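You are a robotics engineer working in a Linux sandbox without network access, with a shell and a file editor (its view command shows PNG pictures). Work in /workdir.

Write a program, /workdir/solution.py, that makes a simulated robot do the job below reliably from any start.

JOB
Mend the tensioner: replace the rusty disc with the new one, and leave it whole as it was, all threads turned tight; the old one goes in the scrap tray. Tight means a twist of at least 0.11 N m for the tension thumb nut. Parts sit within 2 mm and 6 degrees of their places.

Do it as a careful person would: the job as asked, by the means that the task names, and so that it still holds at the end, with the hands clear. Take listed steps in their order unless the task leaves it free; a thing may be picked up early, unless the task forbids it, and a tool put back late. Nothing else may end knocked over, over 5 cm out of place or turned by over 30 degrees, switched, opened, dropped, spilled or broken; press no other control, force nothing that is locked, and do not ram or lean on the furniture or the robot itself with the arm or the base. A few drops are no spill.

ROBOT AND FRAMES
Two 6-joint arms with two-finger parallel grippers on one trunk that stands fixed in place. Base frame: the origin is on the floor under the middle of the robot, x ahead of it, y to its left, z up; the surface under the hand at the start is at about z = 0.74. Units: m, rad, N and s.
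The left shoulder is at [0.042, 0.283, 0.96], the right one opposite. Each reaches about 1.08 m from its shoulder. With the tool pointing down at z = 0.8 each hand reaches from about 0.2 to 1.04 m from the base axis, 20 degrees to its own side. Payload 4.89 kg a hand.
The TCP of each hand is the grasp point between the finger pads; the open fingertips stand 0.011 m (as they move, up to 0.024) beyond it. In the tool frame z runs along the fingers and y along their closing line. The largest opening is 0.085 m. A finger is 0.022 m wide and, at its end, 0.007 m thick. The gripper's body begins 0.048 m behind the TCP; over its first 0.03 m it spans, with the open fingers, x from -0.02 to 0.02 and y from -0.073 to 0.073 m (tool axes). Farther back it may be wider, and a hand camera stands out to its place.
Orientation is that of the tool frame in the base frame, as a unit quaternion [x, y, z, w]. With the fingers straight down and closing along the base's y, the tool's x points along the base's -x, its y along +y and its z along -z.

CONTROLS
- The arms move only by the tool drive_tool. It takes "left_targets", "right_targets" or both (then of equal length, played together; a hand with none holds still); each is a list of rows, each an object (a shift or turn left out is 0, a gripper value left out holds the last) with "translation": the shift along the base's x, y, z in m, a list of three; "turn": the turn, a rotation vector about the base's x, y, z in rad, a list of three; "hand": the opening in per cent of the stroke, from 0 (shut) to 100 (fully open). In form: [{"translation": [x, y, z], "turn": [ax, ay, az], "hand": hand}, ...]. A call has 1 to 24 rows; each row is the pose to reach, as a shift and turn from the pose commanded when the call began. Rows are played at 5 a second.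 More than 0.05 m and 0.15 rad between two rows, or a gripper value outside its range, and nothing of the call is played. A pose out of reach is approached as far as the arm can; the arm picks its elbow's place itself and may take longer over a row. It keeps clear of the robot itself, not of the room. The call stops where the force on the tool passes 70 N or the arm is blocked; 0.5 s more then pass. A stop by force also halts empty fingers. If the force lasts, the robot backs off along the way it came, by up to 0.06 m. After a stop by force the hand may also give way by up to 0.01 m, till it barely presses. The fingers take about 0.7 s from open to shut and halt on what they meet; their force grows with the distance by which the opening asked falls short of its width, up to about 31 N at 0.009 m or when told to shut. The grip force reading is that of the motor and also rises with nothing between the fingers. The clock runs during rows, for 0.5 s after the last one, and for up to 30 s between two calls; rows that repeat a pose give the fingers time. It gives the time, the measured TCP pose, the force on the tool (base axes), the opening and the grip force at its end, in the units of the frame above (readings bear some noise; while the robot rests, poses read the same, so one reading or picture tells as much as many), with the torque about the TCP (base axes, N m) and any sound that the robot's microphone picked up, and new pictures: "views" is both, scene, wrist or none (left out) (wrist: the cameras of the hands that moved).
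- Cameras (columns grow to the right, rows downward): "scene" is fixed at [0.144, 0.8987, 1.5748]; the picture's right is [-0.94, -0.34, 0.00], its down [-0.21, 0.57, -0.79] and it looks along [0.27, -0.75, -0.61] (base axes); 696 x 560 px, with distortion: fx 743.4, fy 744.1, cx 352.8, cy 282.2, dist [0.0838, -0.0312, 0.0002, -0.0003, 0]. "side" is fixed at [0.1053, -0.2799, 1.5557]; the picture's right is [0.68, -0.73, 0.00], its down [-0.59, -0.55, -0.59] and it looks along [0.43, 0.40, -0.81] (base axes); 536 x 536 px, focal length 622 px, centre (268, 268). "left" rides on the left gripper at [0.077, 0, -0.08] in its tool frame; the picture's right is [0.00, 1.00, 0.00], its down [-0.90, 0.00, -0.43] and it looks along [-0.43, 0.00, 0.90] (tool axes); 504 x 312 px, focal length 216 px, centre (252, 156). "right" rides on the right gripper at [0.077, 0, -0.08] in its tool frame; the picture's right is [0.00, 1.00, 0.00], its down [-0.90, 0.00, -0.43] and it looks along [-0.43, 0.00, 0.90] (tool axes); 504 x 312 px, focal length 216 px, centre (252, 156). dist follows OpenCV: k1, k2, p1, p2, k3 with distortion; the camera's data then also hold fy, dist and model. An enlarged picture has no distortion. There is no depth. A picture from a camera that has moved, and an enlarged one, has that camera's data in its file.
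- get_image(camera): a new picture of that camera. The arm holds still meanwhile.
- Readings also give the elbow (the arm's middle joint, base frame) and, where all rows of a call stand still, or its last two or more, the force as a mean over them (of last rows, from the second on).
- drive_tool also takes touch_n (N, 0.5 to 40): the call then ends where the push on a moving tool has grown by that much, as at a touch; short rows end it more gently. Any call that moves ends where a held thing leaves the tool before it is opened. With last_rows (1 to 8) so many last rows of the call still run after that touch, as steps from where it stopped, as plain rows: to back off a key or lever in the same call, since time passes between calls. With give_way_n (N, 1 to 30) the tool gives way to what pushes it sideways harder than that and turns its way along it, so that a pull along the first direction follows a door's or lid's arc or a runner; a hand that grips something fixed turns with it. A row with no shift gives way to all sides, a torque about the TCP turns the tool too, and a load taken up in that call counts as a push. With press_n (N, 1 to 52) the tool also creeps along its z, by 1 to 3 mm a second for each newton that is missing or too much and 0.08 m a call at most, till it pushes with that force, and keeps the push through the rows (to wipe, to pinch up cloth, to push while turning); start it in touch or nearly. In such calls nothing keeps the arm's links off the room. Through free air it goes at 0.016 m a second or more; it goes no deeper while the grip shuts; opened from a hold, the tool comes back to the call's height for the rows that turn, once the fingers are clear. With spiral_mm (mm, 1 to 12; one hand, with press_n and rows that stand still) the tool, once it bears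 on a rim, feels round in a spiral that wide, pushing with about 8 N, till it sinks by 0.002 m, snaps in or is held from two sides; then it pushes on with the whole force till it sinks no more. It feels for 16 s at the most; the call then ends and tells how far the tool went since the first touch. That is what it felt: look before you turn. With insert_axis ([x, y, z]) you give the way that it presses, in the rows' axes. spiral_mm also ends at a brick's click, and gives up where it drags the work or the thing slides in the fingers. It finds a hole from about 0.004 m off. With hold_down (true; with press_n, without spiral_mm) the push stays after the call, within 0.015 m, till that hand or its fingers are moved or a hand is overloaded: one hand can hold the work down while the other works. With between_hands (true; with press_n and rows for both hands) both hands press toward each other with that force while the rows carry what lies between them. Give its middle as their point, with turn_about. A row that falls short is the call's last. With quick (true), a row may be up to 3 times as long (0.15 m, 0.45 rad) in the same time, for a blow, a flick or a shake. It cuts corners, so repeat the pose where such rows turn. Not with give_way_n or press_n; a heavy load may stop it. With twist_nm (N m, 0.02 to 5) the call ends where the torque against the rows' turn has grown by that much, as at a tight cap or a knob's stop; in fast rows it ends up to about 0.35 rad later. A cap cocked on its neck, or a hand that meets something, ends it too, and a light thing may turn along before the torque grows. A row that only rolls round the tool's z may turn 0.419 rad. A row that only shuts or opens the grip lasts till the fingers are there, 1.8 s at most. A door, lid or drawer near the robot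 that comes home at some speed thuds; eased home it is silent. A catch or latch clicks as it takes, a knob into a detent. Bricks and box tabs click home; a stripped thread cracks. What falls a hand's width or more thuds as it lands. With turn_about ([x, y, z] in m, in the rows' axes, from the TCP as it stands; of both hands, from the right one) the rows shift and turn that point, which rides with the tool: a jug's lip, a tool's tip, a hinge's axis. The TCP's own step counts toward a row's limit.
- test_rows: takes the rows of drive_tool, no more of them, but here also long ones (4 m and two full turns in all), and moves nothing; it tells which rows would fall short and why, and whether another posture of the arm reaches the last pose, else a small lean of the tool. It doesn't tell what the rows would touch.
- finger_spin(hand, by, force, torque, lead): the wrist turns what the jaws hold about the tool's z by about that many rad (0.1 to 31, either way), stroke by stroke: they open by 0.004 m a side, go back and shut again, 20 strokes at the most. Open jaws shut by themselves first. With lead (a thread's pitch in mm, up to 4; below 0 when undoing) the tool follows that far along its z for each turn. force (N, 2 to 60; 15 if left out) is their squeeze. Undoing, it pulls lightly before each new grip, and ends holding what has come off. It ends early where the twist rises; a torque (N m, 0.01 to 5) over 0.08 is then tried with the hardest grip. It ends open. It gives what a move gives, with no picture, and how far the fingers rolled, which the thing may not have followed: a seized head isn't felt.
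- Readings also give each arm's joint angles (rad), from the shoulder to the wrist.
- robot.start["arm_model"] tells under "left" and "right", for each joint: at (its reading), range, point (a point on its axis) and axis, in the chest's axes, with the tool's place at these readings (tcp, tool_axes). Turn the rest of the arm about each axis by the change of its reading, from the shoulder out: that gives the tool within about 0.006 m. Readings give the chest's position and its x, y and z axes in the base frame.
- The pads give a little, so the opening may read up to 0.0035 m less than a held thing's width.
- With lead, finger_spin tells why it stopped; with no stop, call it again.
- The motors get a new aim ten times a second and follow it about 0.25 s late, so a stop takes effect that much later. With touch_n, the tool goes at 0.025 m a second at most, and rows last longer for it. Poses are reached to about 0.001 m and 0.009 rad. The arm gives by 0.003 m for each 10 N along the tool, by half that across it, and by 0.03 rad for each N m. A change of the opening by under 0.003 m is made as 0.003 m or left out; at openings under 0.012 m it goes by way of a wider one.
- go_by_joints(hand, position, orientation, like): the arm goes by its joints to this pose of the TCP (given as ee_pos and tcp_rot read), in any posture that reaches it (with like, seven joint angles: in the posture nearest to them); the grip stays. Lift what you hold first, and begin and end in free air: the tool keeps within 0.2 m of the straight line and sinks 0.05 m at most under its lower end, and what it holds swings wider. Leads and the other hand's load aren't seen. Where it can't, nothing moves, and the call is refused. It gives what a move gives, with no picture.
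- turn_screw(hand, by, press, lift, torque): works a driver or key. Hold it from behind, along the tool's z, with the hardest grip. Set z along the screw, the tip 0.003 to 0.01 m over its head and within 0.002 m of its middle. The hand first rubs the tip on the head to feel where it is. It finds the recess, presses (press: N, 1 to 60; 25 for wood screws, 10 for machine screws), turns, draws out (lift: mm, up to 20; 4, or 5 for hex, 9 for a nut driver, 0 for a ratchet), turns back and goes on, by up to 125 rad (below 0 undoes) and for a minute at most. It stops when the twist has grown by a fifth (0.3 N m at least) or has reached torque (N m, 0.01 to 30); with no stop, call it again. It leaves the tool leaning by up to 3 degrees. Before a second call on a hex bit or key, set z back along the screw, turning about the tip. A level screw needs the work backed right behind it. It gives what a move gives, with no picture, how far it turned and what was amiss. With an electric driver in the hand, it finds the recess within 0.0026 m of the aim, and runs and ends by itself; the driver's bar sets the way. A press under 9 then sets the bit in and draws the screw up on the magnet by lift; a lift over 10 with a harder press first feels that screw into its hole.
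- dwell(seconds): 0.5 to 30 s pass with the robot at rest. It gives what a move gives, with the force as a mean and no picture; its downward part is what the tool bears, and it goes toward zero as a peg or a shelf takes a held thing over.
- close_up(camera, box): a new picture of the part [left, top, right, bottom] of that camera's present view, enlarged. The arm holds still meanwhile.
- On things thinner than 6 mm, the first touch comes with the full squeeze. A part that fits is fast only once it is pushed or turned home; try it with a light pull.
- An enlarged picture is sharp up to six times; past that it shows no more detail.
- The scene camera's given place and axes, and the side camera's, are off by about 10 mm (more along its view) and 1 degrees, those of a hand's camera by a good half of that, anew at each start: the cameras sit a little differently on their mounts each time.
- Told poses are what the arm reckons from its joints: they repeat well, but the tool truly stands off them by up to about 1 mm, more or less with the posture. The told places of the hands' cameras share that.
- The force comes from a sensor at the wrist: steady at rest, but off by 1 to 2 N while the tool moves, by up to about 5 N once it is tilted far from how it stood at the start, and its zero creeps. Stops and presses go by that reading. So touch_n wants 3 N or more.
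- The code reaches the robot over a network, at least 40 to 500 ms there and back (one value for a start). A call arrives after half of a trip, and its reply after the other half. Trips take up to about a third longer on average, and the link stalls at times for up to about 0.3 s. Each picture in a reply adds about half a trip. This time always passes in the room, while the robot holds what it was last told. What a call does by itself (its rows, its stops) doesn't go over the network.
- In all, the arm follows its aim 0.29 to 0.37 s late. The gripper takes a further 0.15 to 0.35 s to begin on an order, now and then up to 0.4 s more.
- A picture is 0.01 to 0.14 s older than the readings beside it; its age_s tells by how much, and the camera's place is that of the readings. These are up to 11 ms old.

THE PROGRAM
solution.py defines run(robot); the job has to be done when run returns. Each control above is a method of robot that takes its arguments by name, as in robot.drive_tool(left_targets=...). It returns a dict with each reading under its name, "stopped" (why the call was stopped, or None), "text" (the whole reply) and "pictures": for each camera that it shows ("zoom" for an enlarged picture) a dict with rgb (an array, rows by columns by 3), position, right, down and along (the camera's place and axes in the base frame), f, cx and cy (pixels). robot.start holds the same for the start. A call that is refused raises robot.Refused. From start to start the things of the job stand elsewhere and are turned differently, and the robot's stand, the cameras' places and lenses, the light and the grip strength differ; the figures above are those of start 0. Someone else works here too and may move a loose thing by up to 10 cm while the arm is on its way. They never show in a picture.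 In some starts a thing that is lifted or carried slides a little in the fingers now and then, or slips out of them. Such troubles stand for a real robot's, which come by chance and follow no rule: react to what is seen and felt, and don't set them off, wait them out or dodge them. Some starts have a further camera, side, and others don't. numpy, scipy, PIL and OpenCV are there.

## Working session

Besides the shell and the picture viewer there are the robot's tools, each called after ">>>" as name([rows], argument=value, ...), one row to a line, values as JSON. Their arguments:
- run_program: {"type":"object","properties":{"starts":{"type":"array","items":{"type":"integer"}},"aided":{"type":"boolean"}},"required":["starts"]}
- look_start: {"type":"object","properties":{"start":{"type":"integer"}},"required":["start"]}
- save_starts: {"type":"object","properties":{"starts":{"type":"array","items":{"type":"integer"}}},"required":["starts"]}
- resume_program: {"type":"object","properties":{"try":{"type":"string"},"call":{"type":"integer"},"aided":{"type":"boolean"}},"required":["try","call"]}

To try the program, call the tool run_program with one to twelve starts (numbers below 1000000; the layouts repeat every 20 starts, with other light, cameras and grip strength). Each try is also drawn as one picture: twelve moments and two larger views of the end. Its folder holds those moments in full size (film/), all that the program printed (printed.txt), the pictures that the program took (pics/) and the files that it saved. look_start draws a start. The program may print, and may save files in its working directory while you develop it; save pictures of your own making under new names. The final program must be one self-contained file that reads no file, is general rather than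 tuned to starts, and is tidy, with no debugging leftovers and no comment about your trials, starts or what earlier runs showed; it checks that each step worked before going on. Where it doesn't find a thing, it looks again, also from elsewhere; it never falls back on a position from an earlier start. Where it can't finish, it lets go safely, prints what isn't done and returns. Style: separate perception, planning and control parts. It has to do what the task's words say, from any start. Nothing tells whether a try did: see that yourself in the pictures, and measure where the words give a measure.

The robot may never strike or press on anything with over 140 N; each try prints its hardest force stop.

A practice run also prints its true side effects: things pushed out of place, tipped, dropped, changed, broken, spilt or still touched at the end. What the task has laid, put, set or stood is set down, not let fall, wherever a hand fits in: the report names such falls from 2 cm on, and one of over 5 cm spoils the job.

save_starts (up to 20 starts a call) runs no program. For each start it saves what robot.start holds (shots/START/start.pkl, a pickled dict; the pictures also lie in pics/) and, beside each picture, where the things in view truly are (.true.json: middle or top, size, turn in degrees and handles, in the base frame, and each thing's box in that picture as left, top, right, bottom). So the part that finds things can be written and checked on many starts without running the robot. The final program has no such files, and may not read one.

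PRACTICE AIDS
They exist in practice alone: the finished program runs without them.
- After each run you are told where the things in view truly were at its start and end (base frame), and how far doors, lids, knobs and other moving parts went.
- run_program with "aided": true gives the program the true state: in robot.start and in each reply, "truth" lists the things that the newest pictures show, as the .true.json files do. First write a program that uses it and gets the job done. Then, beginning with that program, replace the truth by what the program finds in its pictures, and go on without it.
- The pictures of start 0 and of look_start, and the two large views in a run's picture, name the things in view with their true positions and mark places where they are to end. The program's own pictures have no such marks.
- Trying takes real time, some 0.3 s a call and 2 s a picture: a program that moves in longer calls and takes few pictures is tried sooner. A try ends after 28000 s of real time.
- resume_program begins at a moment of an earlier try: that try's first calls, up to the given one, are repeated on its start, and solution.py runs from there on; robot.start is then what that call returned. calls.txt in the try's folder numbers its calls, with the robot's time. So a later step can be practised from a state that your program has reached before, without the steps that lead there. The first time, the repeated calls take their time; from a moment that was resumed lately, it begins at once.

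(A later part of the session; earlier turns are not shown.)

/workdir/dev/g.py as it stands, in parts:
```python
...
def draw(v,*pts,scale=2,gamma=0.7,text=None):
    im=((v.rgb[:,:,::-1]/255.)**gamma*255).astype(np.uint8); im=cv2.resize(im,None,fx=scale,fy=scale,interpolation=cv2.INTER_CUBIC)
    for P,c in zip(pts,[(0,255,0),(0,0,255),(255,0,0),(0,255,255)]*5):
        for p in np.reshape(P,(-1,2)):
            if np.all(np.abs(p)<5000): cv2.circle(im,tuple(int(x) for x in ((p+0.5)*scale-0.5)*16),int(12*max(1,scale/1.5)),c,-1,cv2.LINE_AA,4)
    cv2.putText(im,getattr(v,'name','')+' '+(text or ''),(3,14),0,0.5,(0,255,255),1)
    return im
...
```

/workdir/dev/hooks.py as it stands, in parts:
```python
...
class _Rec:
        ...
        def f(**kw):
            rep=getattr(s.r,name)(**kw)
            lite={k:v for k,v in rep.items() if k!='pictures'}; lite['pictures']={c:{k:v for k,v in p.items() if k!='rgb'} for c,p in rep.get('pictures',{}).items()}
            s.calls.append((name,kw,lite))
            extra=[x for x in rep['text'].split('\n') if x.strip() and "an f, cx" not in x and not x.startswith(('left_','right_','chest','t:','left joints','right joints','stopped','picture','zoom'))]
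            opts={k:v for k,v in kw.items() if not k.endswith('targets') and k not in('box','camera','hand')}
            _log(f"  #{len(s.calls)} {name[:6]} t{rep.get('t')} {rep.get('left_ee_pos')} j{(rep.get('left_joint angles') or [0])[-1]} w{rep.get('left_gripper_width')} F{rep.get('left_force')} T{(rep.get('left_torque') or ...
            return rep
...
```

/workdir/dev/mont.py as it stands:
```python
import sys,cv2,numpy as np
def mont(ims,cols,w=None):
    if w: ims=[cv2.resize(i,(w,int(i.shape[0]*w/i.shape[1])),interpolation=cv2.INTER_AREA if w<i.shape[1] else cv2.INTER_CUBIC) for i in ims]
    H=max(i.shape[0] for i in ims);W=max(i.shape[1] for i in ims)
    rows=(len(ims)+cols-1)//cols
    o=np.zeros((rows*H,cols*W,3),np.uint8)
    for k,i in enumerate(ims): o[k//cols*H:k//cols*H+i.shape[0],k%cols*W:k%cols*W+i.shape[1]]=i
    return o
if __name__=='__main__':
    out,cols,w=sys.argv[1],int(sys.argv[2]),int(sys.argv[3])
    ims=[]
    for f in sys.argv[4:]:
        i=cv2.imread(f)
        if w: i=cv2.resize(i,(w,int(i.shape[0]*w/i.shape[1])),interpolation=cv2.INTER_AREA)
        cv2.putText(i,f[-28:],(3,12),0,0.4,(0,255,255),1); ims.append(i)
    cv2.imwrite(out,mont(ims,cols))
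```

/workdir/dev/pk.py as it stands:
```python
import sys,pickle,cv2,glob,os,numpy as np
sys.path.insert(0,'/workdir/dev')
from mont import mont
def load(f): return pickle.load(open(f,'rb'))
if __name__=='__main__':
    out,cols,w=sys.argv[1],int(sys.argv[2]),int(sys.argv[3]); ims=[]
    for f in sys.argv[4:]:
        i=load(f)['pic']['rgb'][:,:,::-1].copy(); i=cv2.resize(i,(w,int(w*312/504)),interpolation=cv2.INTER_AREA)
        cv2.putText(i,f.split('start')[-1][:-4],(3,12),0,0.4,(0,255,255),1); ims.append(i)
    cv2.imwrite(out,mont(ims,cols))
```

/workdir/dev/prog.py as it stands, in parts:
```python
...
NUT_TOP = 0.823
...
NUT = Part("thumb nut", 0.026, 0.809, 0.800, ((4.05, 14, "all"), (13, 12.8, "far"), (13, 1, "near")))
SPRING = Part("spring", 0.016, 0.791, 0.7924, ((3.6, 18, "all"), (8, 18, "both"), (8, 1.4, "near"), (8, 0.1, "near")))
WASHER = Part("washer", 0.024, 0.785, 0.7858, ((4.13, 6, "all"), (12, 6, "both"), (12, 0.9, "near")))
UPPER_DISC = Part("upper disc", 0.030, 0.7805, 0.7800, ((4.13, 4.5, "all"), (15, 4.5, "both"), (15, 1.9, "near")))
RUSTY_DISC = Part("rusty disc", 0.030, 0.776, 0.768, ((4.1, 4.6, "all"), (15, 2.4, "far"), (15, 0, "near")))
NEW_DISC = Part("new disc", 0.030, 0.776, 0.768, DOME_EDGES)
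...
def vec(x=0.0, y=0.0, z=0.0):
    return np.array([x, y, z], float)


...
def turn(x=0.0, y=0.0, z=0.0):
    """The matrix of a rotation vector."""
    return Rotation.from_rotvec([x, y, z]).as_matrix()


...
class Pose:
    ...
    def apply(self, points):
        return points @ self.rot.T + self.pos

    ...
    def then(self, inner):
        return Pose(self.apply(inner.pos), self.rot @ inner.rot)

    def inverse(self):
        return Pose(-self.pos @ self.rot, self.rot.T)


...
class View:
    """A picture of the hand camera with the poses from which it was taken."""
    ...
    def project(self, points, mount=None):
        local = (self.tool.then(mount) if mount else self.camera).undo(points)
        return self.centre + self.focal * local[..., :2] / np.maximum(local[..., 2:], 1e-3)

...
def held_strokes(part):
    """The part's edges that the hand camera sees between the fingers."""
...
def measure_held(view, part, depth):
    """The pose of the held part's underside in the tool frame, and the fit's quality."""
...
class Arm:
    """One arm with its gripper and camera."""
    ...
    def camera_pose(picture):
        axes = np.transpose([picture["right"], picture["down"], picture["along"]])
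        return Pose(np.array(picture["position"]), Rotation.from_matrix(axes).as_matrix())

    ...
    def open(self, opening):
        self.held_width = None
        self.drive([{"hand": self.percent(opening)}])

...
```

>>> run_program(starts=[26,32,33,34,35,36,37,38,39,41])

```text
start 26: the program ran to its end; ended at 476 s after 248 calls; force stops 0; side effects: none; picture: runs/012_start26/film.png
truly, at the start (base frame, m): disc middle [0.441, 0.159, 0.764], turned -105.0 degrees; disc middle [0.565, 0.064, 0.783], turned -90.0 degrees; release washer middle [0.565, 0.064, 0.788], turned -90.0 degrees; tension spring middle [0.565, 0.064, 0.8], turned -90.0 degrees; disc middle [0.565, -0.004, 0.778], turned -90.0 degrees; disc middle [0.565, -0.004, 0.783], turned -90.0 degrees; release washer middle [0.565, -0.004, 0.788], turned -90.0 degrees; tension spring middle [0.565, -0.004, 0.8], turned -90.0 degrees; tension thumb nut middle [0.565, 0.064, 0.816], turned -90.0 degrees; tension thumb nut middle [0.565, -0.004, 0.816], turned -90.0 degrees; rusty disc middle [0.565, 0.064, 0.778], turned -90.0 degrees; scrap tray top [0.471, -0.16, 0.744], turned -57.0 degrees; die spring middle [0.605, -0.315, 0.762], turned -90.0 degrees; eyelet anvil middle [0.51, -0.285, 0.76], turned -90.0 degrees; scrap tray middle [0.471, -0.16, 0.751], turned -57.0 degrees; hook anvil middle [0.51, -0.325, 0.76], turned -90.0 degrees
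truly, at the end (base frame, m): disc middle [0.565, 0.064, 0.778], turned -144.0 degrees; disc middle [0.565, 0.064, 0.783], turned -90.0 degrees; release washer middle [0.565, 0.064, 0.788], turned -90.0 degrees; tension spring middle [0.565, 0.064, 0.8], turned -118.0 degrees; disc middle [0.565, -0.004, 0.778], turned -90.0 degrees; disc middle [0.565, -0.004, 0.783], turned -90.0 degrees; release washer middle [0.565, -0.004, 0.788], turned -90.0 degrees; tension spring middle [0.565, -0.004, 0.8], turned -90.0 degrees; tension thumb nut middle [0.565, 0.064, 0.816], turned 6.0 degrees; tension thumb nut middle [0.565, -0.004, 0.816], turned -90.0 degrees; rusty disc middle [0.471, -0.16, 0.746], turned -90.0 degrees; scrap tray top [0.471, -0.16, 0.744], turned -57.0 degrees; peg block middle [0.475, 0.196, 0.755], turned -105.0 degrees; eyelet anvil middle [0.51, -0.405, 0.76], turned -90.0 degrees; eyelet anvil middle [0.51, -0.365, 0.76], turned -90.0 degrees; scrap tray middle [0.471, -0.16, 0.751], turned -57.0 degrees
The tensioner is mended and the rusty disc lies in the scrap tray.
calls 248 sim 475.5 real 583

start 32: the program ran to its end; ended at 473 s after 249 calls; force stops 0; side effects: none; picture: runs/012_start32/film.png
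truly, at the start (base frame, m): disc middle [0.419, 0.114, 0.764], turned -92.0 degrees; disc middle [0.565, 0.064, 0.783], turned -90.0 degrees; release washer middle [0.565, 0.064, 0.788], turned -90.0 degrees; tension spring middle [0.565, 0.064, 0.8], turned -90.0 degrees; disc middle [0.565, -0.004, 0.778], turned -90.0 degrees; disc middle [0.565, -0.004, 0.783], turned -90.0 degrees; release washer middle [0.565, -0.004, 0.788], turned -90.0 degrees; tension spring middle [0.565, -0.004, 0.8], turned -90.0 degrees; tension thumb nut middle [0.565, 0.064, 0.816], turned -90.0 degrees; tension thumb nut middle [0.565, -0.004, 0.816], turned -90.0 degrees; rusty disc middle [0.565, 0.064, 0.778], turned -90.0 degrees; scrap tray top [0.533, -0.125, 0.744], turned -114.0 degrees; die spring middle [0.605, -0.315, 0.762], turned -90.0 degrees; eyelet anvil middle [0.51, -0.285, 0.76], turned -90.0 degrees; hook anvil middle [0.51, -0.325, 0.76], turned -90.0 degrees; die spring middle [0.605, -0.38, 0.762], turned -90.0 degrees
truly, at the end (base frame, m): disc middle [0.565, 0.064, 0.778], turned -150.0 degrees; disc middle [0.565, 0.064, 0.783], turned -89.0 degrees; release washer middle [0.565, 0.064, 0.788], turned -84.0 degrees; tension spring middle [0.564, 0.064, 0.8], turned -91.0 degrees; disc middle [0.565, -0.004, 0.778], turned -90.0 degrees; disc middle [0.565, -0.004, 0.783], turned -90.0 degrees; release washer middle [0.565, -0.004, 0.788], turned -90.0 degrees; tension spring middle [0.565, -0.004, 0.8], turned -90.0 degrees; tension thumb nut middle [0.565, 0.064, 0.816], turned 3.0 degrees; tension thumb nut middle [0.565, -0.004, 0.816], turned -90.0 degrees; rusty disc middle [0.534, -0.125, 0.746], turned -90.0 degrees; scrap tray top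 [0.533, -0.125, 0.744], turned -114.0 degrees; peg block middle [0.444, 0.158, 0.755], turned -92.0 degrees; eyelet anvil middle [0.51, -0.405, 0.76], turned -90.0 degrees; scrap tray middle [0.533, -0.125, 0.751], turned -114.0 degrees; eyelet anvil middle [0.51, -0.365, 0.76], turned -90.0 degrees
The tensioner is mended and the rusty disc lies in the scrap tray.
calls 249 sim 472.7 real 629

start 33: the program ran to its end; ended at 453 s after 248 calls; force stops 0; side effects: none; picture: runs/012_start33/film.png
truly, at the start (base frame, m): disc middle [0.677, 0.209, 0.764], turned -82.0 degrees; disc middle [0.615, 0.114, 0.783], turned -90.0 degrees; release washer middle [0.615, 0.114, 0.788], turned -90.0 degrees; tension spring middle [0.615, 0.114, 0.8], turned -90.0 degrees; disc middle [0.615, 0.046, 0.778], turned -90.0 degrees; disc middle [0.615, 0.046, 0.783], turned -90.0 degrees; release washer middle [0.615, 0.046, 0.788], turned -90.0 degrees; tension spring middle [0.615, 0.046, 0.8], turned -90.0 degrees; tension thumb nut middle [0.615, 0.114, 0.816], turned -90.0 degrees; tension thumb nut middle [0.615, 0.046, 0.816], turned -90.0 degrees; rusty disc middle [0.615, 0.114, 0.778], turned -90.0 degrees; scrap tray top [0.539, -0.092, 0.744], turned -103.0 degrees; eyelet anvil middle [0.56, -0.235, 0.76], turned -90.0 degrees; scrap tray middle [0.539, -0.092, 0.751], turned -103.0 degrees; hook anvil middle [0.56, -0.275, 0.76], turned -90.0 degrees; die spring middle [0.655, -0.265, 0.762], turned -90.0 degrees
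truly, at the end (base frame, m): disc middle [0.614, 0.114, 0.778], turned -36.0 degrees; disc middle [0.614, 0.114, 0.783], turned -90.0 degrees; release washer middle [0.615, 0.114, 0.788], turned -80.0 degrees; tension spring middle [0.614, 0.114, 0.8], turned -90.0 degrees; disc middle [0.615, 0.046, 0.778], turned -90.0 degrees; disc middle [0.615, 0.046, 0.783], turned -90.0 degrees; release washer middle [0.615, 0.046, 0.788], turned -90.0 degrees; tension spring middle [0.615, 0.046, 0.8], turned -90.0 degrees; tension thumb nut middle [0.615, 0.114, 0.816], turned 9.0 degrees; tension thumb nut middle [0.615, 0.046, 0.816], turned -90.0 degrees; rusty disc middle [0.541, -0.091, 0.746], turned -90.0 degrees; scrap tray top [0.539, -0.092, 0.744], turned -103.0 degrees; scrap tray middle [0.539, -0.092, 0.751], turned -103.0 degrees; eyelet anvil middle [0.56, -0.355, 0.76], turned -90.0 degrees; hook punch middle [0.56, -0.705, 0.768], turned -90.0 degrees; eyelet anvil middle [0.56, -0.315, 0.76], turned -90.0 degrees
The tensioner is mended and the rusty disc lies in the scrap tray.
calls 248 sim 453.3 real 569

start 34: the program ran to its end; ended at 493 s after 248 calls; force stops 0; side effects: none; picture: runs/012_start34/film.png
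truly, at the start (base frame, m): disc middle [0.43, 0.176, 0.764], turned -116.0 degrees; disc middle [0.565, 0.064, 0.783], turned -90.0 degrees; release washer middle [0.565, 0.064, 0.788], turned -90.0 degrees; tension spring middle [0.565, 0.064, 0.8], turned -90.0 degrees; disc middle [0.565, -0.004, 0.778], turned -90.0 degrees; disc middle [0.565, -0.004, 0.783], turned -90.0 degrees; release washer middle [0.565, -0.004, 0.788], turned -90.0 degrees; tension spring middle [0.565, -0.004, 0.8], turned -90.0 degrees; tension thumb nut middle [0.565, 0.064, 0.816], turned -90.0 degrees; tension thumb nut middle [0.565, -0.004, 0.816], turned -90.0 degrees; rusty disc middle [0.565, 0.064, 0.778], turned -90.0 degrees; scrap tray top [0.445, -0.099, 0.744], turned -82.0 degrees; eyelet anvil middle [0.51, -0.285, 0.76], turned -90.0 degrees; scrap tray middle [0.445, -0.099, 0.751], turned -82.0 degrees; die spring middle [0.605, -0.315, 0.762], turned -90.0 degrees; hook anvil middle [0.51, -0.325, 0.76], turned -90.0 degrees
truly, at the end (base frame, m): disc middle [0.565, 0.064, 0.778], turned -135.0 degrees; disc middle [0.565, 0.063, 0.783], turned -90.0 degrees; release washer middle [0.565, 0.063, 0.788], turned -89.0 degrees; tension spring middle [0.565, 0.063, 0.8], turned -91.0 degrees; disc middle [0.565, -0.004, 0.778], turned -90.0 degrees; disc middle [0.565, -0.004, 0.783], turned -90.0 degrees; release washer middle [0.565, -0.004, 0.788], turned -90.0 degrees; tension spring middle [0.565, -0.004, 0.8], turned -90.0 degrees; tension thumb nut middle [0.565, 0.064, 0.816], turned 12.0 degrees; tension thumb nut middle [0.565, -0.004, 0.816], turned -90.0 degrees; rusty disc middle [0.446, -0.1, 0.746], turned -90.0 degrees; scrap tray top [0.445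, -0.099, 0.744], turned -82.0 degrees; peg block middle [0.471, 0.206, 0.755], turned -116.0 degrees; scrap tray middle [0.445, -0.099, 0.751], turned -82.0 degrees; eyelet anvil middle [0.51, -0.405, 0.76], turned -90.0 degrees; eyelet anvil middle [0.51, -0.365, 0.76], turned -90.0 degrees
The tensioner is mended and the rusty disc lies in the scrap tray.
calls 248 sim 493.4 real 619

start 35: the program ran to its end; ended at 501 s after 250 calls; force stops 0; side effects: none; picture: runs/012_start35/film.png
truly, at the start (base frame, m): disc middle [0.741, 0.25, 0.764], turned -91.0 degrees; disc middle [0.665, 0.164, 0.783], turned -90.0 degrees; release washer middle [0.665, 0.164, 0.788], turned -90.0 degrees; tension spring middle [0.665, 0.164, 0.8], turned -90.0 degrees; disc middle [0.665, 0.096, 0.778], turned -90.0 degrees; disc middle [0.665, 0.096, 0.783], turned -90.0 degrees; release washer middle [0.665, 0.096, 0.788], turned -90.0 degrees; tension spring middle [0.665, 0.096, 0.8], turned -90.0 degrees; tension thumb nut middle [0.665, 0.164, 0.816], turned -90.0 degrees; tension thumb nut middle [0.665, 0.096, 0.816], turned -90.0 degrees; rusty disc middle [0.665, 0.164, 0.778], turned -90.0 degrees; scrap tray top [0.733, 0.02, 0.744], turned 76.0 degrees; eyelet anvil middle [0.61, -0.185, 0.76], turned -90.0 degrees; peg block middle [0.765, 0.295, 0.755], turned -91.0 degrees; hook anvil middle [0.61, -0.225, 0.76], turned -90.0 degrees; eyelet anvil middle [0.61, -0.265, 0.76], turned -90.0 degrees
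truly, at the end (base frame, m): disc middle [0.665, 0.164, 0.778], turned -135.0 degrees; disc middle [0.665, 0.164, 0.783], turned -90.0 degrees; release washer middle [0.665, 0.164, 0.788], turned -90.0 degrees; tension spring middle [0.666, 0.164, 0.8], turned -90.0 degrees; disc middle [0.665, 0.096, 0.778], turned -90.0 degrees; disc middle [0.665, 0.096, 0.783], turned -90.0 degrees; release washer middle [0.665, 0.096, 0.788], turned -90.0 degrees; tension spring middle [0.665, 0.096, 0.8], turned -90.0 degrees; tension thumb nut middle [0.665, 0.164, 0.816], turned 16.0 degrees; tension thumb nut middle [0.665, 0.096, 0.816], turned -90.0 degrees; rusty disc middle [0.734, 0.021, 0.746], turned -90.0 degrees; scrap tray top [0.733, 0.02, 0.744], turned 76.0 degrees; eyelet anvil middle [0.61, -0.185, 0.76], turned -90.0 degrees; hook punch middle [0.61, -0.655, 0.768], turned -90.0 degrees; scrap tray middle [0.733, 0.02, 0.751], turned 76.0 degrees
The tensioner is mended and the rusty disc lies in the scrap tray.
calls 250 sim 501.1 real 604

start 36: the program ran to its end; ended at 480 s after 248 calls; force stops 0; side effects: none; picture: runs/012_start36/film.png
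truly, at the start (base frame, m): disc middle [0.441, 0.194, 0.764], turned -52.0 degrees; disc middle [0.565, 0.114, 0.783], turned -90.0 degrees; release washer middle [0.565, 0.114, 0.788], turned -90.0 degrees; tension spring middle [0.565, 0.114, 0.8], turned -90.0 degrees; disc middle [0.565, 0.046, 0.778], turned -90.0 degrees; disc middle [0.565, 0.046, 0.783], turned -90.0 degrees; release washer middle [0.565, 0.046, 0.788], turned -90.0 degrees; tension spring middle [0.565, 0.046, 0.8], turned -90.0 degrees; tension thumb nut middle [0.565, 0.114, 0.816], turned -90.0 degrees; tension thumb nut middle [0.565, 0.046, 0.816], turned -90.0 degrees; rusty disc middle [0.565, 0.114, 0.778], turned -90.0 degrees; scrap tray top [0.509, -0.082, 0.744], turned -104.0 degrees; scrap tray middle [0.509, -0.082, 0.751], turned -104.0 degrees; eyelet anvil middle [0.51, -0.235, 0.76], turned -90.0 degrees; peg block middle [0.432, 0.244, 0.755], turned -52.0 degrees; die spring middle [0.605, -0.265, 0.762], turned -90.0 degrees
truly, at the end (base frame, m): disc middle [0.565, 0.114, 0.778], turned -45.0 degrees; disc middle [0.565, 0.114, 0.783], turned -90.0 degrees; release washer middle [0.565, 0.114, 0.788], turned -90.0 degrees; tension spring middle [0.565, 0.114, 0.8], turned -90.0 degrees; disc middle [0.565, 0.046, 0.778], turned -90.0 degrees; disc middle [0.565, 0.046, 0.783], turned -90.0 degrees; release washer middle [0.565, 0.046, 0.788], turned -90.0 degrees; tension spring middle [0.565, 0.046, 0.8], turned -90.0 degrees; tension thumb nut middle [0.565, 0.114, 0.816], turned 11.0 degrees; tension thumb nut middle [0.565, 0.046, 0.816], turned -90.0 degrees; rusty disc middle [0.51, -0.081, 0.746], turned -90.0 degrees; scrap tray top [0.509, -0.082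, 0.744], turned -104.0 degrees; scrap tray middle [0.509, -0.082, 0.751], turned -104.0 degrees; eyelet anvil middle [0.51, -0.355, 0.76], turned -90.0 degrees; peg block middle [0.431, 0.244, 0.755], turned -52.0 degrees; hook punch middle [0.51, -0.705, 0.768], turned -90.0 degrees
The tensioner is mended and the rusty disc lies in the scrap tray.
calls 248 sim 479.9 real 600

start 37: the program ran to its end; ended at 455 s after 248 calls; force stops 0; side effects: none; picture: runs/012_start37/film.png
truly, at the start (base frame, m): disc middle [0.448, 0.11, 0.764], turned -101.0 degrees; disc middle [0.615, 0.114, 0.783], turned -90.0 degrees; release washer middle [0.615, 0.114, 0.788], turned -90.0 degrees; tension spring middle [0.615, 0.114, 0.8], turned -90.0 degrees; disc middle [0.615, 0.046, 0.778], turned -90.0 degrees; disc middle [0.615, 0.046, 0.783], turned -90.0 degrees; release washer middle [0.615, 0.046, 0.788], turned -90.0 degrees; tension spring middle [0.615, 0.046, 0.8], turned -90.0 degrees; tension thumb nut middle [0.615, 0.114, 0.816], turned -90.0 degrees; tension thumb nut middle [0.615, 0.046, 0.816], turned -90.0 degrees; rusty disc middle [0.615, 0.114, 0.778], turned -90.0 degrees; scrap tray top [0.593, -0.103, 0.744], turned -85.0 degrees; eyelet anvil middle [0.56, -0.235, 0.76], turned -90.0 degrees; scrap tray middle [0.593, -0.103, 0.751], turned -85.0 degrees; hook anvil middle [0.56, -0.275, 0.76], turned -90.0 degrees; die spring middle [0.655, -0.265, 0.762], turned -90.0 degrees
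truly, at the end (base frame, m): disc middle [0.615, 0.114, 0.778], turned -136.0 degrees; disc middle [0.615, 0.114, 0.783], turned -90.0 degrees; release washer middle [0.615, 0.114, 0.788], turned -90.0 degrees; tension spring middle [0.615, 0.113, 0.8], turned -90.0 degrees; disc middle [0.615, 0.046, 0.778], turned -90.0 degrees; disc middle [0.615, 0.046, 0.783], turned -90.0 degrees; release washer middle [0.615, 0.046, 0.788], turned -90.0 degrees; tension spring middle [0.615, 0.046, 0.8], turned -90.0 degrees; tension thumb nut middle [0.615, 0.114, 0.816], turned 4.0 degrees; tension thumb nut middle [0.615, 0.046, 0.816], turned -90.0 degrees; rusty disc middle [0.594, -0.103, 0.746], turned -90.0 degrees; scrap tray top [0.593, -0.103, 0.744], turned -85.0 degrees; peg block middle [0.48, 0.15, 0.755], turned -101.0 degrees; scrap tray middle [0.593, -0.103, 0.751], turned -85.0 degrees; eyelet anvil middle [0.56, -0.355, 0.76], turned -90.0 degrees; hook punch middle [0.56, -0.705, 0.768], turned -90.0 degrees
The tensioner is mended and the rusty disc lies in the scrap tray.
calls 248 sim 455.3 real 595

start 38: the program ran to its end; ended at 556 s after 248 calls; force stops 0; side effects: none; picture: runs/012_start38/film.png
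truly, at the start (base frame, m): disc middle [0.396, 0.163, 0.764], turned -109.0 degrees; disc middle [0.565, 0.064, 0.783], turned -90.0 degrees; release washer middle [0.565, 0.064, 0.788], turned -90.0 degrees; tension spring middle [0.565, 0.064, 0.8], turned -90.0 degrees; disc middle [0.565, -0.004, 0.778], turned -90.0 degrees; disc middle [0.565, -0.004, 0.783], turned -90.0 degrees; release washer middle [0.565, -0.004, 0.788], turned -90.0 degrees; tension spring middle [0.565, -0.004, 0.8], turned -90.0 degrees; tension thumb nut middle [0.565, 0.064, 0.816], turned -90.0 degrees; tension thumb nut middle [0.565, -0.004, 0.816], turned -90.0 degrees; rusty disc middle [0.565, 0.064, 0.778], turned -90.0 degrees; scrap tray top [0.455, -0.132, 0.744], turned -103.0 degrees; scrap tray middle [0.455, -0.132, 0.751], turned -103.0 degrees; eyelet anvil middle [0.51, -0.285, 0.76], turned -90.0 degrees; hook anvil middle [0.51, -0.325, 0.76], turned -90.0 degrees; die spring middle [0.605, -0.315, 0.762], turned -90.0 degrees
truly, at the end (base frame, m): disc middle [0.565, 0.064, 0.778], turned -135.0 degrees; disc middle [0.565, 0.063, 0.783], turned -99.0 degrees; release washer middle [0.565, 0.064, 0.788], turned -90.0 degrees; tension spring middle [0.565, 0.064, 0.8], turned -91.0 degrees; disc middle [0.565, -0.004, 0.778], turned -90.0 degrees; disc middle [0.565, -0.004, 0.783], turned -90.0 degrees; release washer middle [0.565, -0.004, 0.788], turned -90.0 degrees; tension spring middle [0.565, -0.004, 0.8], turned -90.0 degrees; tension thumb nut middle [0.565, 0.064, 0.816], turned 3.0 degrees; tension thumb nut middle [0.565, -0.004, 0.816], turned -90.0 degrees; rusty disc middle [0.456, -0.132, 0.746], turned -90.0 degrees; scrap tray top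 [0.455, -0.132, 0.744], turned -103.0 degrees; peg block middle [0.434, 0.198, 0.755], turned -109.0 degrees; eyelet anvil middle [0.51, -0.405, 0.76], turned -90.0 degrees; eyelet anvil middle [0.51, -0.365, 0.76], turned -90.0 degrees; scrap tray middle [0.455, -0.132, 0.751], turned -103.0 degrees
The tensioner is mended and the rusty disc lies in the scrap tray.
calls 248 sim 555.8 real 674

start 39: the program ran to its end; ended at 456 s after 248 calls; force stops 0; side effects: none; picture: runs/012_start39/film.png
truly, at the start (base frame, m): disc middle [0.459, 0.169, 0.764], turned -122.0 degrees; disc middle [0.565, 0.014, 0.783], turned -90.0 degrees; release washer middle [0.565, 0.014, 0.788], turned -90.0 degrees; tension spring middle [0.565, 0.014, 0.8], turned -90.0 degrees; disc middle [0.565, -0.054, 0.778], turned -90.0 degrees; disc middle [0.565, -0.054, 0.783], turned -90.0 degrees; release washer middle [0.565, -0.054, 0.788], turned -90.0 degrees; tension spring middle [0.565, -0.054, 0.8], turned -90.0 degrees; tension thumb nut middle [0.565, 0.014, 0.816], turned -90.0 degrees; tension thumb nut middle [0.565, -0.054, 0.816], turned -90.0 degrees; rusty disc middle [0.565, 0.014, 0.778], turned -90.0 degrees; scrap tray top [0.65, -0.015, 0.744], turned -86.0 degrees; eyelet anvil middle [0.51, -0.335, 0.76], turned -90.0 degrees; hook anvil middle [0.51, -0.375, 0.76], turned -90.0 degrees; peg block middle [0.503, 0.194, 0.755], turned -122.0 degrees; die spring middle [0.605, -0.365, 0.762], turned -90.0 degrees
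truly, at the end (base frame, m): disc middle [0.566, 0.014, 0.778], turned -135.0 degrees; disc middle [0.565, 0.014, 0.783], turned -89.0 degrees; release washer middle [0.565, 0.014, 0.788], turned -106.0 degrees; tension spring middle [0.565, 0.013, 0.8], turned -90.0 degrees; disc middle [0.565, -0.054, 0.778], turned -90.0 degrees; disc middle [0.565, -0.054, 0.783], turned -90.0 degrees; release washer middle [0.565, -0.054, 0.788], turned -90.0 degrees; tension spring middle [0.565, -0.054, 0.8], turned -90.0 degrees; tension thumb nut middle [0.565, 0.014, 0.816], turned 1.0 degrees; tension thumb nut middle [0.565, -0.054, 0.816], turned -90.0 degrees; rusty disc middle [0.65, -0.015, 0.746], turned -90.0 degrees; scrap tray top [0.65, -0.015, 0.744], turned -86.0 degrees; eyelet anvil middle [0.51, -0.455, 0.76], turned -90.0 degrees; peg block middle [0.503, 0.194, 0.755], turned -122.0 degrees; eyelet anvil middle [0.51, -0.415, 0.76], turned -90.0 degrees; hook anvil middle [0.51, -0.375, 0.76], turned -90.0 degrees
The tensioner is mended and the rusty disc lies in the scrap tray.
calls 248 sim 456.4 real 609

start 41: the program ran to its end; ended at 521 s after 248 calls; force stops 0; side effects: none; picture: runs/012_start41/film.png
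truly, at the start (base frame, m): disc middle [0.452, 0.133, 0.764], turned -91.0 degrees; disc middle [0.565, 0.014, 0.783], turned -90.0 degrees; release washer middle [0.565, 0.014, 0.788], turned -90.0 degrees; tension spring middle [0.565, 0.014, 0.8], turned -90.0 degrees; disc middle [0.565, -0.054, 0.778], turned -90.0 degrees; disc middle [0.565, -0.054, 0.783], turned -90.0 degrees; release washer middle [0.565, -0.054, 0.788], turned -90.0 degrees; tension spring middle [0.565, -0.054, 0.8], turned -90.0 degrees; tension thumb nut middle [0.565, 0.014, 0.816], turned -90.0 degrees; tension thumb nut middle [0.565, -0.054, 0.816], turned -90.0 degrees; rusty disc middle [0.565, 0.014, 0.778], turned -90.0 degrees; scrap tray top [0.448, -0.09, 0.744], turned -83.0 degrees; die spring middle [0.605, -0.365, 0.762], turned -90.0 degrees; eyelet anvil middle [0.51, -0.335, 0.76], turned -90.0 degrees; leaflet middle [0.852, -0.112, 0.873], turned -90.0 degrees; peg block middle [0.477, 0.177, 0.755], turned -91.0 degrees
truly, at the end (base frame, m): disc middle [0.564, 0.014, 0.778], turned -135.0 degrees; disc middle [0.565, 0.014, 0.783], turned -90.0 degrees; release washer middle [0.565, 0.014, 0.788], turned -90.0 degrees; tension spring middle [0.565, 0.014, 0.8], turned -90.0 degrees; disc middle [0.565, -0.054, 0.778], turned -90.0 degrees; disc middle [0.565, -0.054, 0.783], turned -90.0 degrees; release washer middle [0.565, -0.054, 0.788], turned -90.0 degrees; tension spring middle [0.565, -0.054, 0.8], turned -90.0 degrees; tension thumb nut middle [0.565, 0.014, 0.816], turned 3.0 degrees; tension thumb nut middle [0.565, -0.054, 0.816], turned -90.0 degrees; rusty disc middle [0.448, -0.09, 0.746], turned -90.0 degrees; scrap tray top [0.448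, -0.09, 0.744], turned -83.0 degrees; peg block middle [0.477, 0.177, 0.755], turned -91.0 degrees; eyelet anvil middle [0.51, -0.455, 0.76], turned -90.0 degrees; scrap tray middle [0.448, -0.09, 0.751], turned -83.0 degrees; eyelet anvil middle [0.51, -0.415, 0.76], turned -90.0 degrees
The tensioner is mended and the rusty disc lies in the scrap tray.
calls 248 sim 521.1 real 665
```

```bash
cd /workdir && cat > dev/ana.py <<'E'
import sys,re,glob,numpy as np
for d in sys.argv[1:]:
    L=open(d+'/log.txt').read().split('\n')
    held=[re.match(r'\* measure_held (.*) -> \[\(\[(.*?)\] r\[(.*?)\]\) (.*)\]',l) for l in L]; held=[m for m in held if m]
    hs=' '.join(f"{m[1].split()[0][:2]}:{eval(m[2])[0]:+.1f},{eval(m[2])[2]:.1f}"+(f",t{(eval(m[3])[1]%360-180):.0f}" if abs(eval(m[3])[1]%360-180)>2 else '') for m in held)
    q=min([float(m[4]) for m in held] or [0])
    B=np.array([eval(m[1])[:2]+(float(m[2]),) for m in [re.match(r'\* fit_block -> \[\(\[(.*?)\] r.*\) (.*)\]',l) for l in L] if m] or [[0,0,0]])
    Tr=np.array([eval(l.split('->')[1]) for l in L if l.startswith('* find_tray -> [')] or [[0,0,0]])
    cal=[l.split()[-1][:4] for l in L if l.startswith('* calibrate')]
    low=[l.split()[-1][3:] for l in L if l.startswith('* lower')]
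    top=[l.split()[-1] for l in L if l.startswith('* feel_nut_top')]
    fs=[re.search(r"rolled: ([-\d.]+)",l)[1]+('' if 'torque asked' in l else '!') for l in L if ' finger ' in l]
    print(d.split('_start')[-1],'cal',*cal,'top',*top,'blk',np.ptp(B[:,:2],axis=0).round(1),'q%.2f'%B[:,2].min(),'tray',np.ptp(Tr[:,:2],axis=0).round(0),'spin',*fs,'hq%.2f'%q,[l for l in L if 'raised' in l][:1] or '')
    print('    ',hs); print('    ',*low)
E
python3 dev/ana.py runs/011_* runs/012_*
```

```text
20 cal 0.85 0.88 top 0.8230 0.8231 blk [2.2 1.2] q0.61 tray [1. 1.] spin 9.233 hq0.77 
     th:-0.3,21.0 sp:-0.8,24.8 wa:-1.0,24.7 up:-0.5,23.2 ne:+0.5,20.6 up:-0.6,19.8 wa:-0.4,20.7 sp:-0.5,24.2 th:-0.2,20.2 th:-0.3,20.3
     619 618 616 617 754 827 880 908 147
31 cal 0.87 0.91 top 0.8229 0.8233 blk [1.9 1.2] q0.64 tray [3. 2.] spin 9.268 hq0.80 
     th:-0.6,21.1 sp:-0.1,24.8 wa:-0.1,24.5 up:+0.6,23.0 ne:+0.1,20.4 up:+0.3,20.5 wa:-0.3,21.1 sp:-0.0,24.7 th:-0.0,19.7 th:-0.0,19.6
     619 620 617 615 760 818 877 909 151
26 cal 0.85 0.89 top 0.8231 0.8228 blk [1.2 1.5] q0.63 tray [4. 2.] spin 9.303 hq0.74 
     th:-0.8,21.3 sp:+0.2,25.3 wa:+0.4,25.0 up:+0.4,23.0 ne:+0.1,20.6 up:-0.7,20.8 wa:-0.2,21.1 sp:-0.1,24.8 th:+0.8,20.2 th:+0.6,20.4
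     618 611 615 619 758 815 875 907 145
32 cal 0.84 0.86 top 0.8232 0.8229 blk [1.8 0.8] q0.59 tray [2. 1.] spin 9.25 hq0.70 
     th:-1.4,21.9 sp:-0.8,25.1 wa:-1.2,25.2 up:-1.0,23.0 ne:-0.1,20.3 up:-0.7,21.1 wa:-0.4,20.1 sp:+0.6,25.1 th:-0.0,20.8 th:-0.1,20.9
     616 613 608 610 756 815 894 906 142
33 cal 0.84 0.89 top 0.8233 0.8231 blk [1.3 1.6] q0.48 tray [1. 2.] spin 9.268 hq0.73 
     th:+0.2,18.7 sp:-0.7,25.4 wa:-0.9,25.3 up:-0.2,23.1 ne:-0.4,20.5 up:-0.5,20.9 wa:-0.4,21.4 sp:+0.5,25.3 th:+0.5,20.4 th:+0.4,20.5
     614 611 609 617 753 815 874 903 144
34 cal 0.87 0.89 top 0.8233 0.8230 blk [2.2 1. ] q0.68 tray [1. 1.] spin 9.303 hq0.76 
     th:-1.0,21.0 sp:+0.1,23.9 wa:-0.6,24.4 up:-0.1,22.4 ne:-0.4,20.1 up:-0.5,19.6 wa:-0.6,20.3 sp:-0.4,24.4 th:+0.1,20.1 th:-0.1,20.2
     623 621 617 622 761 825 884 914 153
35 cal 0.85 0.86 top 0.8230 0.8231 blk [1.8 1.1] q0.63 tray [3. 2.] spin 9.25 hq0.81 
     th:+0.2,20.7 sp:+0.4,24.1 wa:-0.2,23.7 up:+0.1,21.9 ne:+0.4,19.9 up:-0.1,19.7 wa:+0.2,20.3 sp:+0.6,24.1 th:+0.0,19.4 th:-0.1,19.4
     626 624 623 625 763 823 887 916 155
36 cal 0.86 0.91 top 0.8232 0.8228 blk [1.6 0.8] q0.50 tray [1. 0.] spin 9.268 hq0.78 
     th:-0.9,21.6 sp:-0.2,25.5 wa:-0.9,24.7 up:-0.3,23.2 ne:-0.7,20.8 up:-0.1,20.8 wa:+0.8,21.5 sp:-0.2,25.3 th:+0.0,20.5 th:-0.0,20.4
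     615 616 613 618 754 812 872 905 147
37 cal 0.86 0.88 top 0.8231 0.8230 blk [1.4 1. ] q0.60 tray [1. 1.] spin 9.25 hq0.76 
     th:-0.3,20.7 sp:+0.1,25.1 wa:-0.1,24.5 up:-0.5,23.4 ne:+0.4,20.4 up:-0.2,20.0 wa:-0.1,20.9 sp:+0.0,24.9 th:-0.1,20.6 th:-0.2,20.6
     620 619 615 619 758 822 877 910 147
38 cal 0.79 0.84 top 0.8232 0.8226 blk [1.8 1.4] q0.59 tray [2. 2.] spin 9.25 hq0.60 
     th:-1.3,21.3 sp:-0.2,24.8 wa:-0.8,24.9 up:+1.2,21.2 ne:+0.3,20.5 up:-1.1,21.3 wa:-0.5,21.7 sp:-0.2,24.9 th:-0.4,20.4 th:-0.4,20.3
     604 618 611 634 759 810 868 907 146
39 cal 0.84 0.87 top 0.8227 0.8229 blk [1.7 1.3] q0.64 tray [3. 2.] spin 9.25 hq0.68 
     th:-0.5,21.1 sp:-0.1,24.5 wa:-0.0,24.9 up:+0.4,23.2 ne:+0.4,20.1 up:-0.1,20.0 wa:+0.0,18.9 sp:+0.5,24.6 th:+0.3,20.0 th:-0.0,20.4
     619 620 619 622 766 821 900 910 148
41 cal 0.83 0.88 top 0.8231 0.8228 blk [1.5 1. ] q0.65 tray [1. 0.] spin 9.285 hq0.64 
     th:-1.0,21.0 sp:-0.3,24.4 wa:-1.1,25.1 up:-0.5,23.1 ne:-0.8,20.6 up:-0.5,20.8 wa:-0.8,21.8 sp:-0.3,24.8 th:+0.2,20.4 th:+0.0,20.5
     618 618 611 618 753 815 870 903 143
```

```bash
cd /workdir && ls runs/012_start38/pics | head -8 && cat > dev/r.py <<'E'
# views out of a hooked run
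from g import *
import re,json,os
def run_views(d,what):
    """yield (view, log line) for each traced call `what` in a run folder"""
    start,calls=pickle.load(open(d+'/rec.pkl','rb'))
    L=open(d+'/log.txt').read().split('\n')
    tool0=Pose(np.array(start['left_ee_pos']),Rotation.from_quat(start['left_tcp_rot']).as_matrix())
    told=tool0.inverse().then(Arm.camera_pose(start['pictures']['left']))
    mount=told; n=0; level=0; first=True
    for l in L:
        m=re.match(r'  #(\d+) ',l)
        if m: n=int(m[1])
        m=re.match(r'\* calibrate -> \[\(\[(.*?)\] r\[(.*?)\]\)',l)
        if m: mount=Pose(np.array(eval(m[1]))/1000,turn(*np.radians(eval(m[2]))))
        if l.startswith('* feel_nut_top ->') and first:
            level=float(l.split()[-1])-NUT_TOP; first=False; mount=Pose(mount.pos-vec(z=level),mount.rot)
        if l.startswith('* '+what) or (what=='close' and 'close_ ' in l):
            k=n
            while calls[k-1][0]!='close_up': k-=1
            j=k
            while 'left_ee_pos' not in calls[j-1][2]: j-=1
            pic=dict(calls[k-1][2]['pictures']['zoom']); pic['rgb']=cv2.imread(f'{d}/pics/{k:03d}_zoom.png')[:,:,::-1].copy()
            v=View(pic,Pose(np.array(calls[j-1][2]['left_ee_pos'])-vec(z=level),Arm.camera_pose(pic).rot@told.rot.T),mount)
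            v.rgb=pic['rgb']; v.name=d.split('start')[-1]+'#%d'%k; v.width=calls[j-1][2]['left_gripper_width']
            yield v,l
PARTS={p.name:p for p in (NUT,SPRING,WASHER,UPPER_DISC,RUSTY_DISC,NEW_DISC)}
E
cat > /tmp/t3.py <<'E'
import sys; sys.path.insert(0,'/workdir/dev')
from r import *
res=[]
for d in sorted(glob.glob('runs/01[12]_*')):
    for v,l in run_views(d,'measure_held'):
        q=float(l.split()[-1][:-1])
        if q<0.76:
            part=PARTS[l[15:].split(' ->')[0]]
            g,q2=measure_held(v,part,0.021)
            print(v.name,l,round(q2,2))
            res.append((q,draw(v,v.project(v.tool.then(g).apply(held_strokes(part)))[:,0],scale=1.2,text='%.2f'%q2)))
res.sort(key=lambda r:r[0])
cv2.imwrite('dev/m1.png',mont([r[1] for r in res[:9]],3))
E
python3 /tmp/t3.py
```

```text
000_left.json
000_left.png
000_right.json
000_right.png
000_scene.json
000_scene.png
000_side.json
000_side.png[ WARN:0@0.352] global loadsave.cpp:275 findDecoder imread_('runs/011_start20/pics/079_zoom.png'): can't open/read file: check file path/integrity
Traceback (most recent call last):
  File "/tmp/t3.py", line 5, in <module>
    for v,l in run_views(d,'measure_held'):
               ~~~~~~~~~^^^^^^^^^^^^^^^^^^
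  File "/workdir/dev/r.py", line 23, in run_views
    pic=dict(calls[k-1][2]['pictures']['zoom']); pic['rgb']=cv2.imread(f'{d}/pics/{k:03d}_zoom.png')[:,:,::-1].copy()
                                                            ~~~~~~~~~~~~~~~~~~~~~~~~~~~~~~~~~~~~~~~~^^^^^^^^^^
TypeError: 'NoneType' object is not subscriptable
```

View /workdir/dev/m1.png

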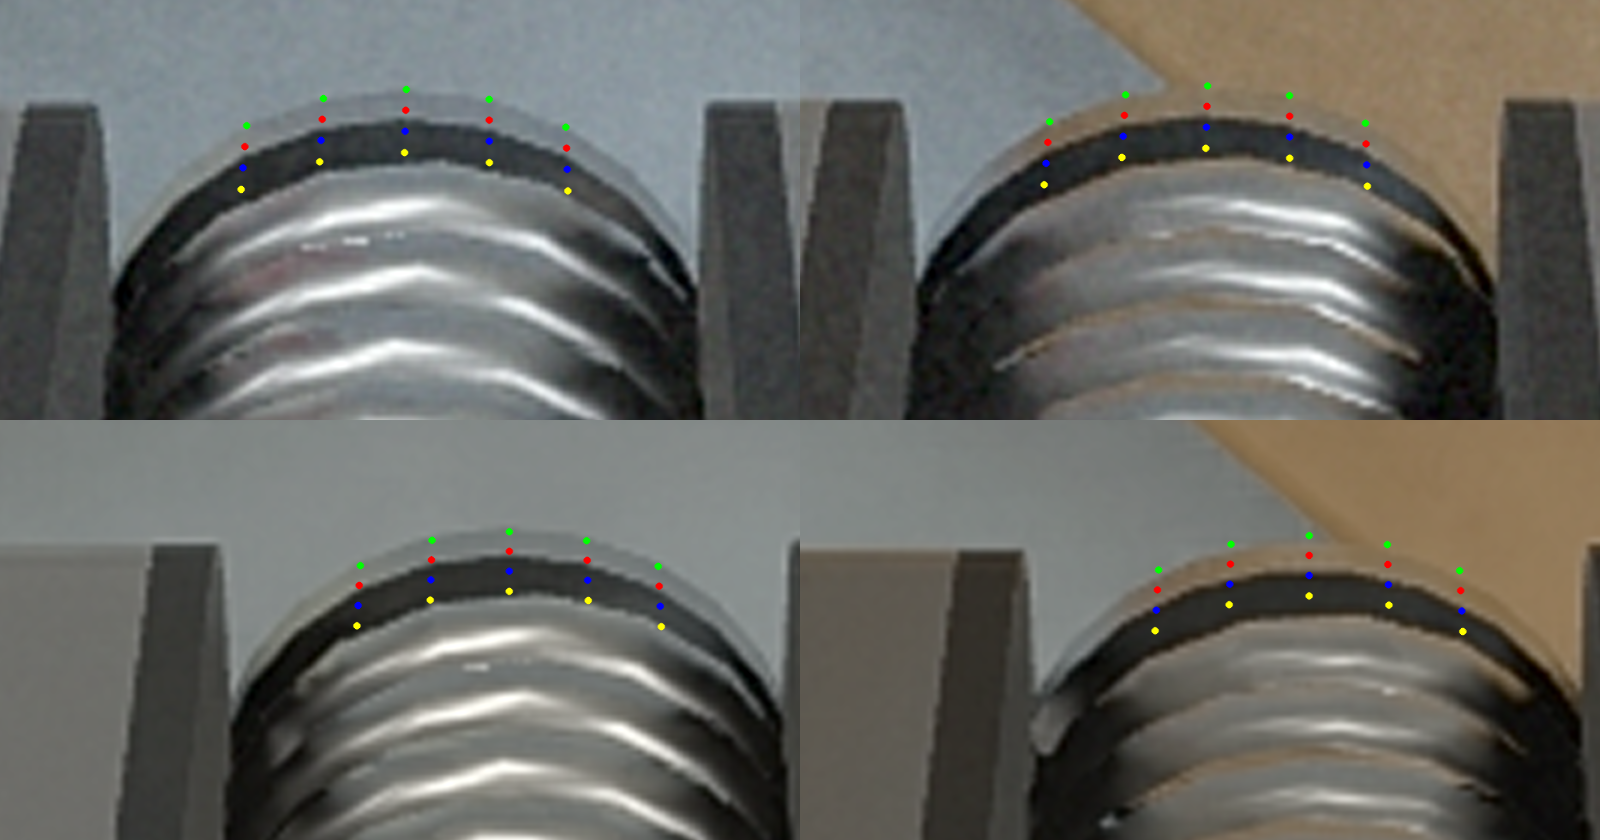

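```bash
cd /workdir && ls runs/012_start38/pics | grep png | tr '\n' ' '; grep -c "close_ " runs/012_start38/log.txt; head -8 runs/012_start38/calls.txt | cut -c1-150; du -sh runs; df -h . | tail -1
```

```text
000_left.png 000_right.png 000_scene.png 000_side.png 004_zoom.png 006_zoom.png 009_zoom.png 012_zoom.png 014_zoom.png 017_zoom.png 019_zoom.png 030_zoom.png 032_zoom.png 035_zoom.png 100_zoom.png 102_zoom.png 103_zoom.png 116_zoom.png 118_zoom.png 119_zoom.png 132_zoom.png 134_zoom.png 135_zoom.png 148_zoom.png 150_zoom.png 151_zoom.png 164_zoom.png 171_zoom.png 173_zoom.png 175_zoom.png 182_zoom.png 188_zoom.png 191_zoom.png 197_zoom.png 204_zoom.png 206_zoom.png 213_zoom.png 219_zoom.png 221_zoom.png 228_zoom.png 235_zoom.png 237_zoom.png 243_zoom.png 245_zoom.png 40
1 3.2 s drive_tool
2 5.9 s drive_tool
3 6.4 s close_up
4 9.1 s drive_tool
5 9.5 s close_up
6 13.1 s drive_tool
7 13.5 s close_up
8 18.8 s drive_tool
473M	runs
/dev/vda        252G  2.0G   80G   3% /
```

```bash
cd /workdir && python3 - <<'E'
s=open('dev/r.py').read()
s=s.replace("cv2.imread(f'{d}/pics/{k:03d}_zoom.png')","cv2.imread(sorted(glob.glob(d+'/pics/*_zoom.png'),key=lambda f:int(f.split('/')[-1].split('_')[0]))[sum(c[0]=='close_up' for c in calls[:k])-1])")
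open('dev/r.py','w').write(s)
E
python3 /tmp/t3.py
```

```text
26#206 * measure_held thumb nut -> [([0.6, 0.0, 20.4] r[0.0, 179.4, 0.0]) 0.7375] 0.74
32#207 * measure_held thumb nut -> [([-0.1, -0.1, 20.9] r[0.0, 180.0, 0.0]) 0.6995] 0.7
33#206 * measure_held thumb nut -> [([0.4, -0.1, 20.5] r[0.0, 179.9, 0.0]) 0.7306] 0.74
34#204 * measure_held thumb nut -> [([0.1, -0.2, 20.1] r[0.0, 179.9, 0.0]) 0.7566] 0.76
38#79 * measure_held thumb nut -> [([-1.3, 0.0, 21.3] r[-0.0, -179.6, -0.0]) 0.7533] 0.74
38#121 * measure_held upper disc -> [([1.2, 0.3, 21.2] r[-0.0, -179.1, -0.0]) 0.5985] 0.59
38#148 * measure_held new disc -> [([0.3, 0.1, 20.5] r[-0.0, -179.8, -0.0]) 0.6951] 0.7
38#204 * measure_held thumb nut -> [([-0.4, 0.1, 20.4] r[0.0, 179.5, 0.0]) 0.7571] 0.75
38#206 * measure_held thumb nut -> [([-0.4, 0.1, 20.3] r[0.0, 179.5, 0.0]) 0.6848] 0.69
39#206 * measure_held thumb nut -> [([-0.0, 0.1, 20.4] r[0.0, 179.3, 0.0]) 0.6799] 0.68
41#148 * measure_held new disc -> [([-0.8, 0.0, 20.6] r[0.0, 179.9, 0.0]) 0.7405] 0.74
41#206 * measure_held thumb nut -> [([0.0, 0.0, 20.5] r[-0.0, -180.0, -0.0]) 0.6391] 0.64
```

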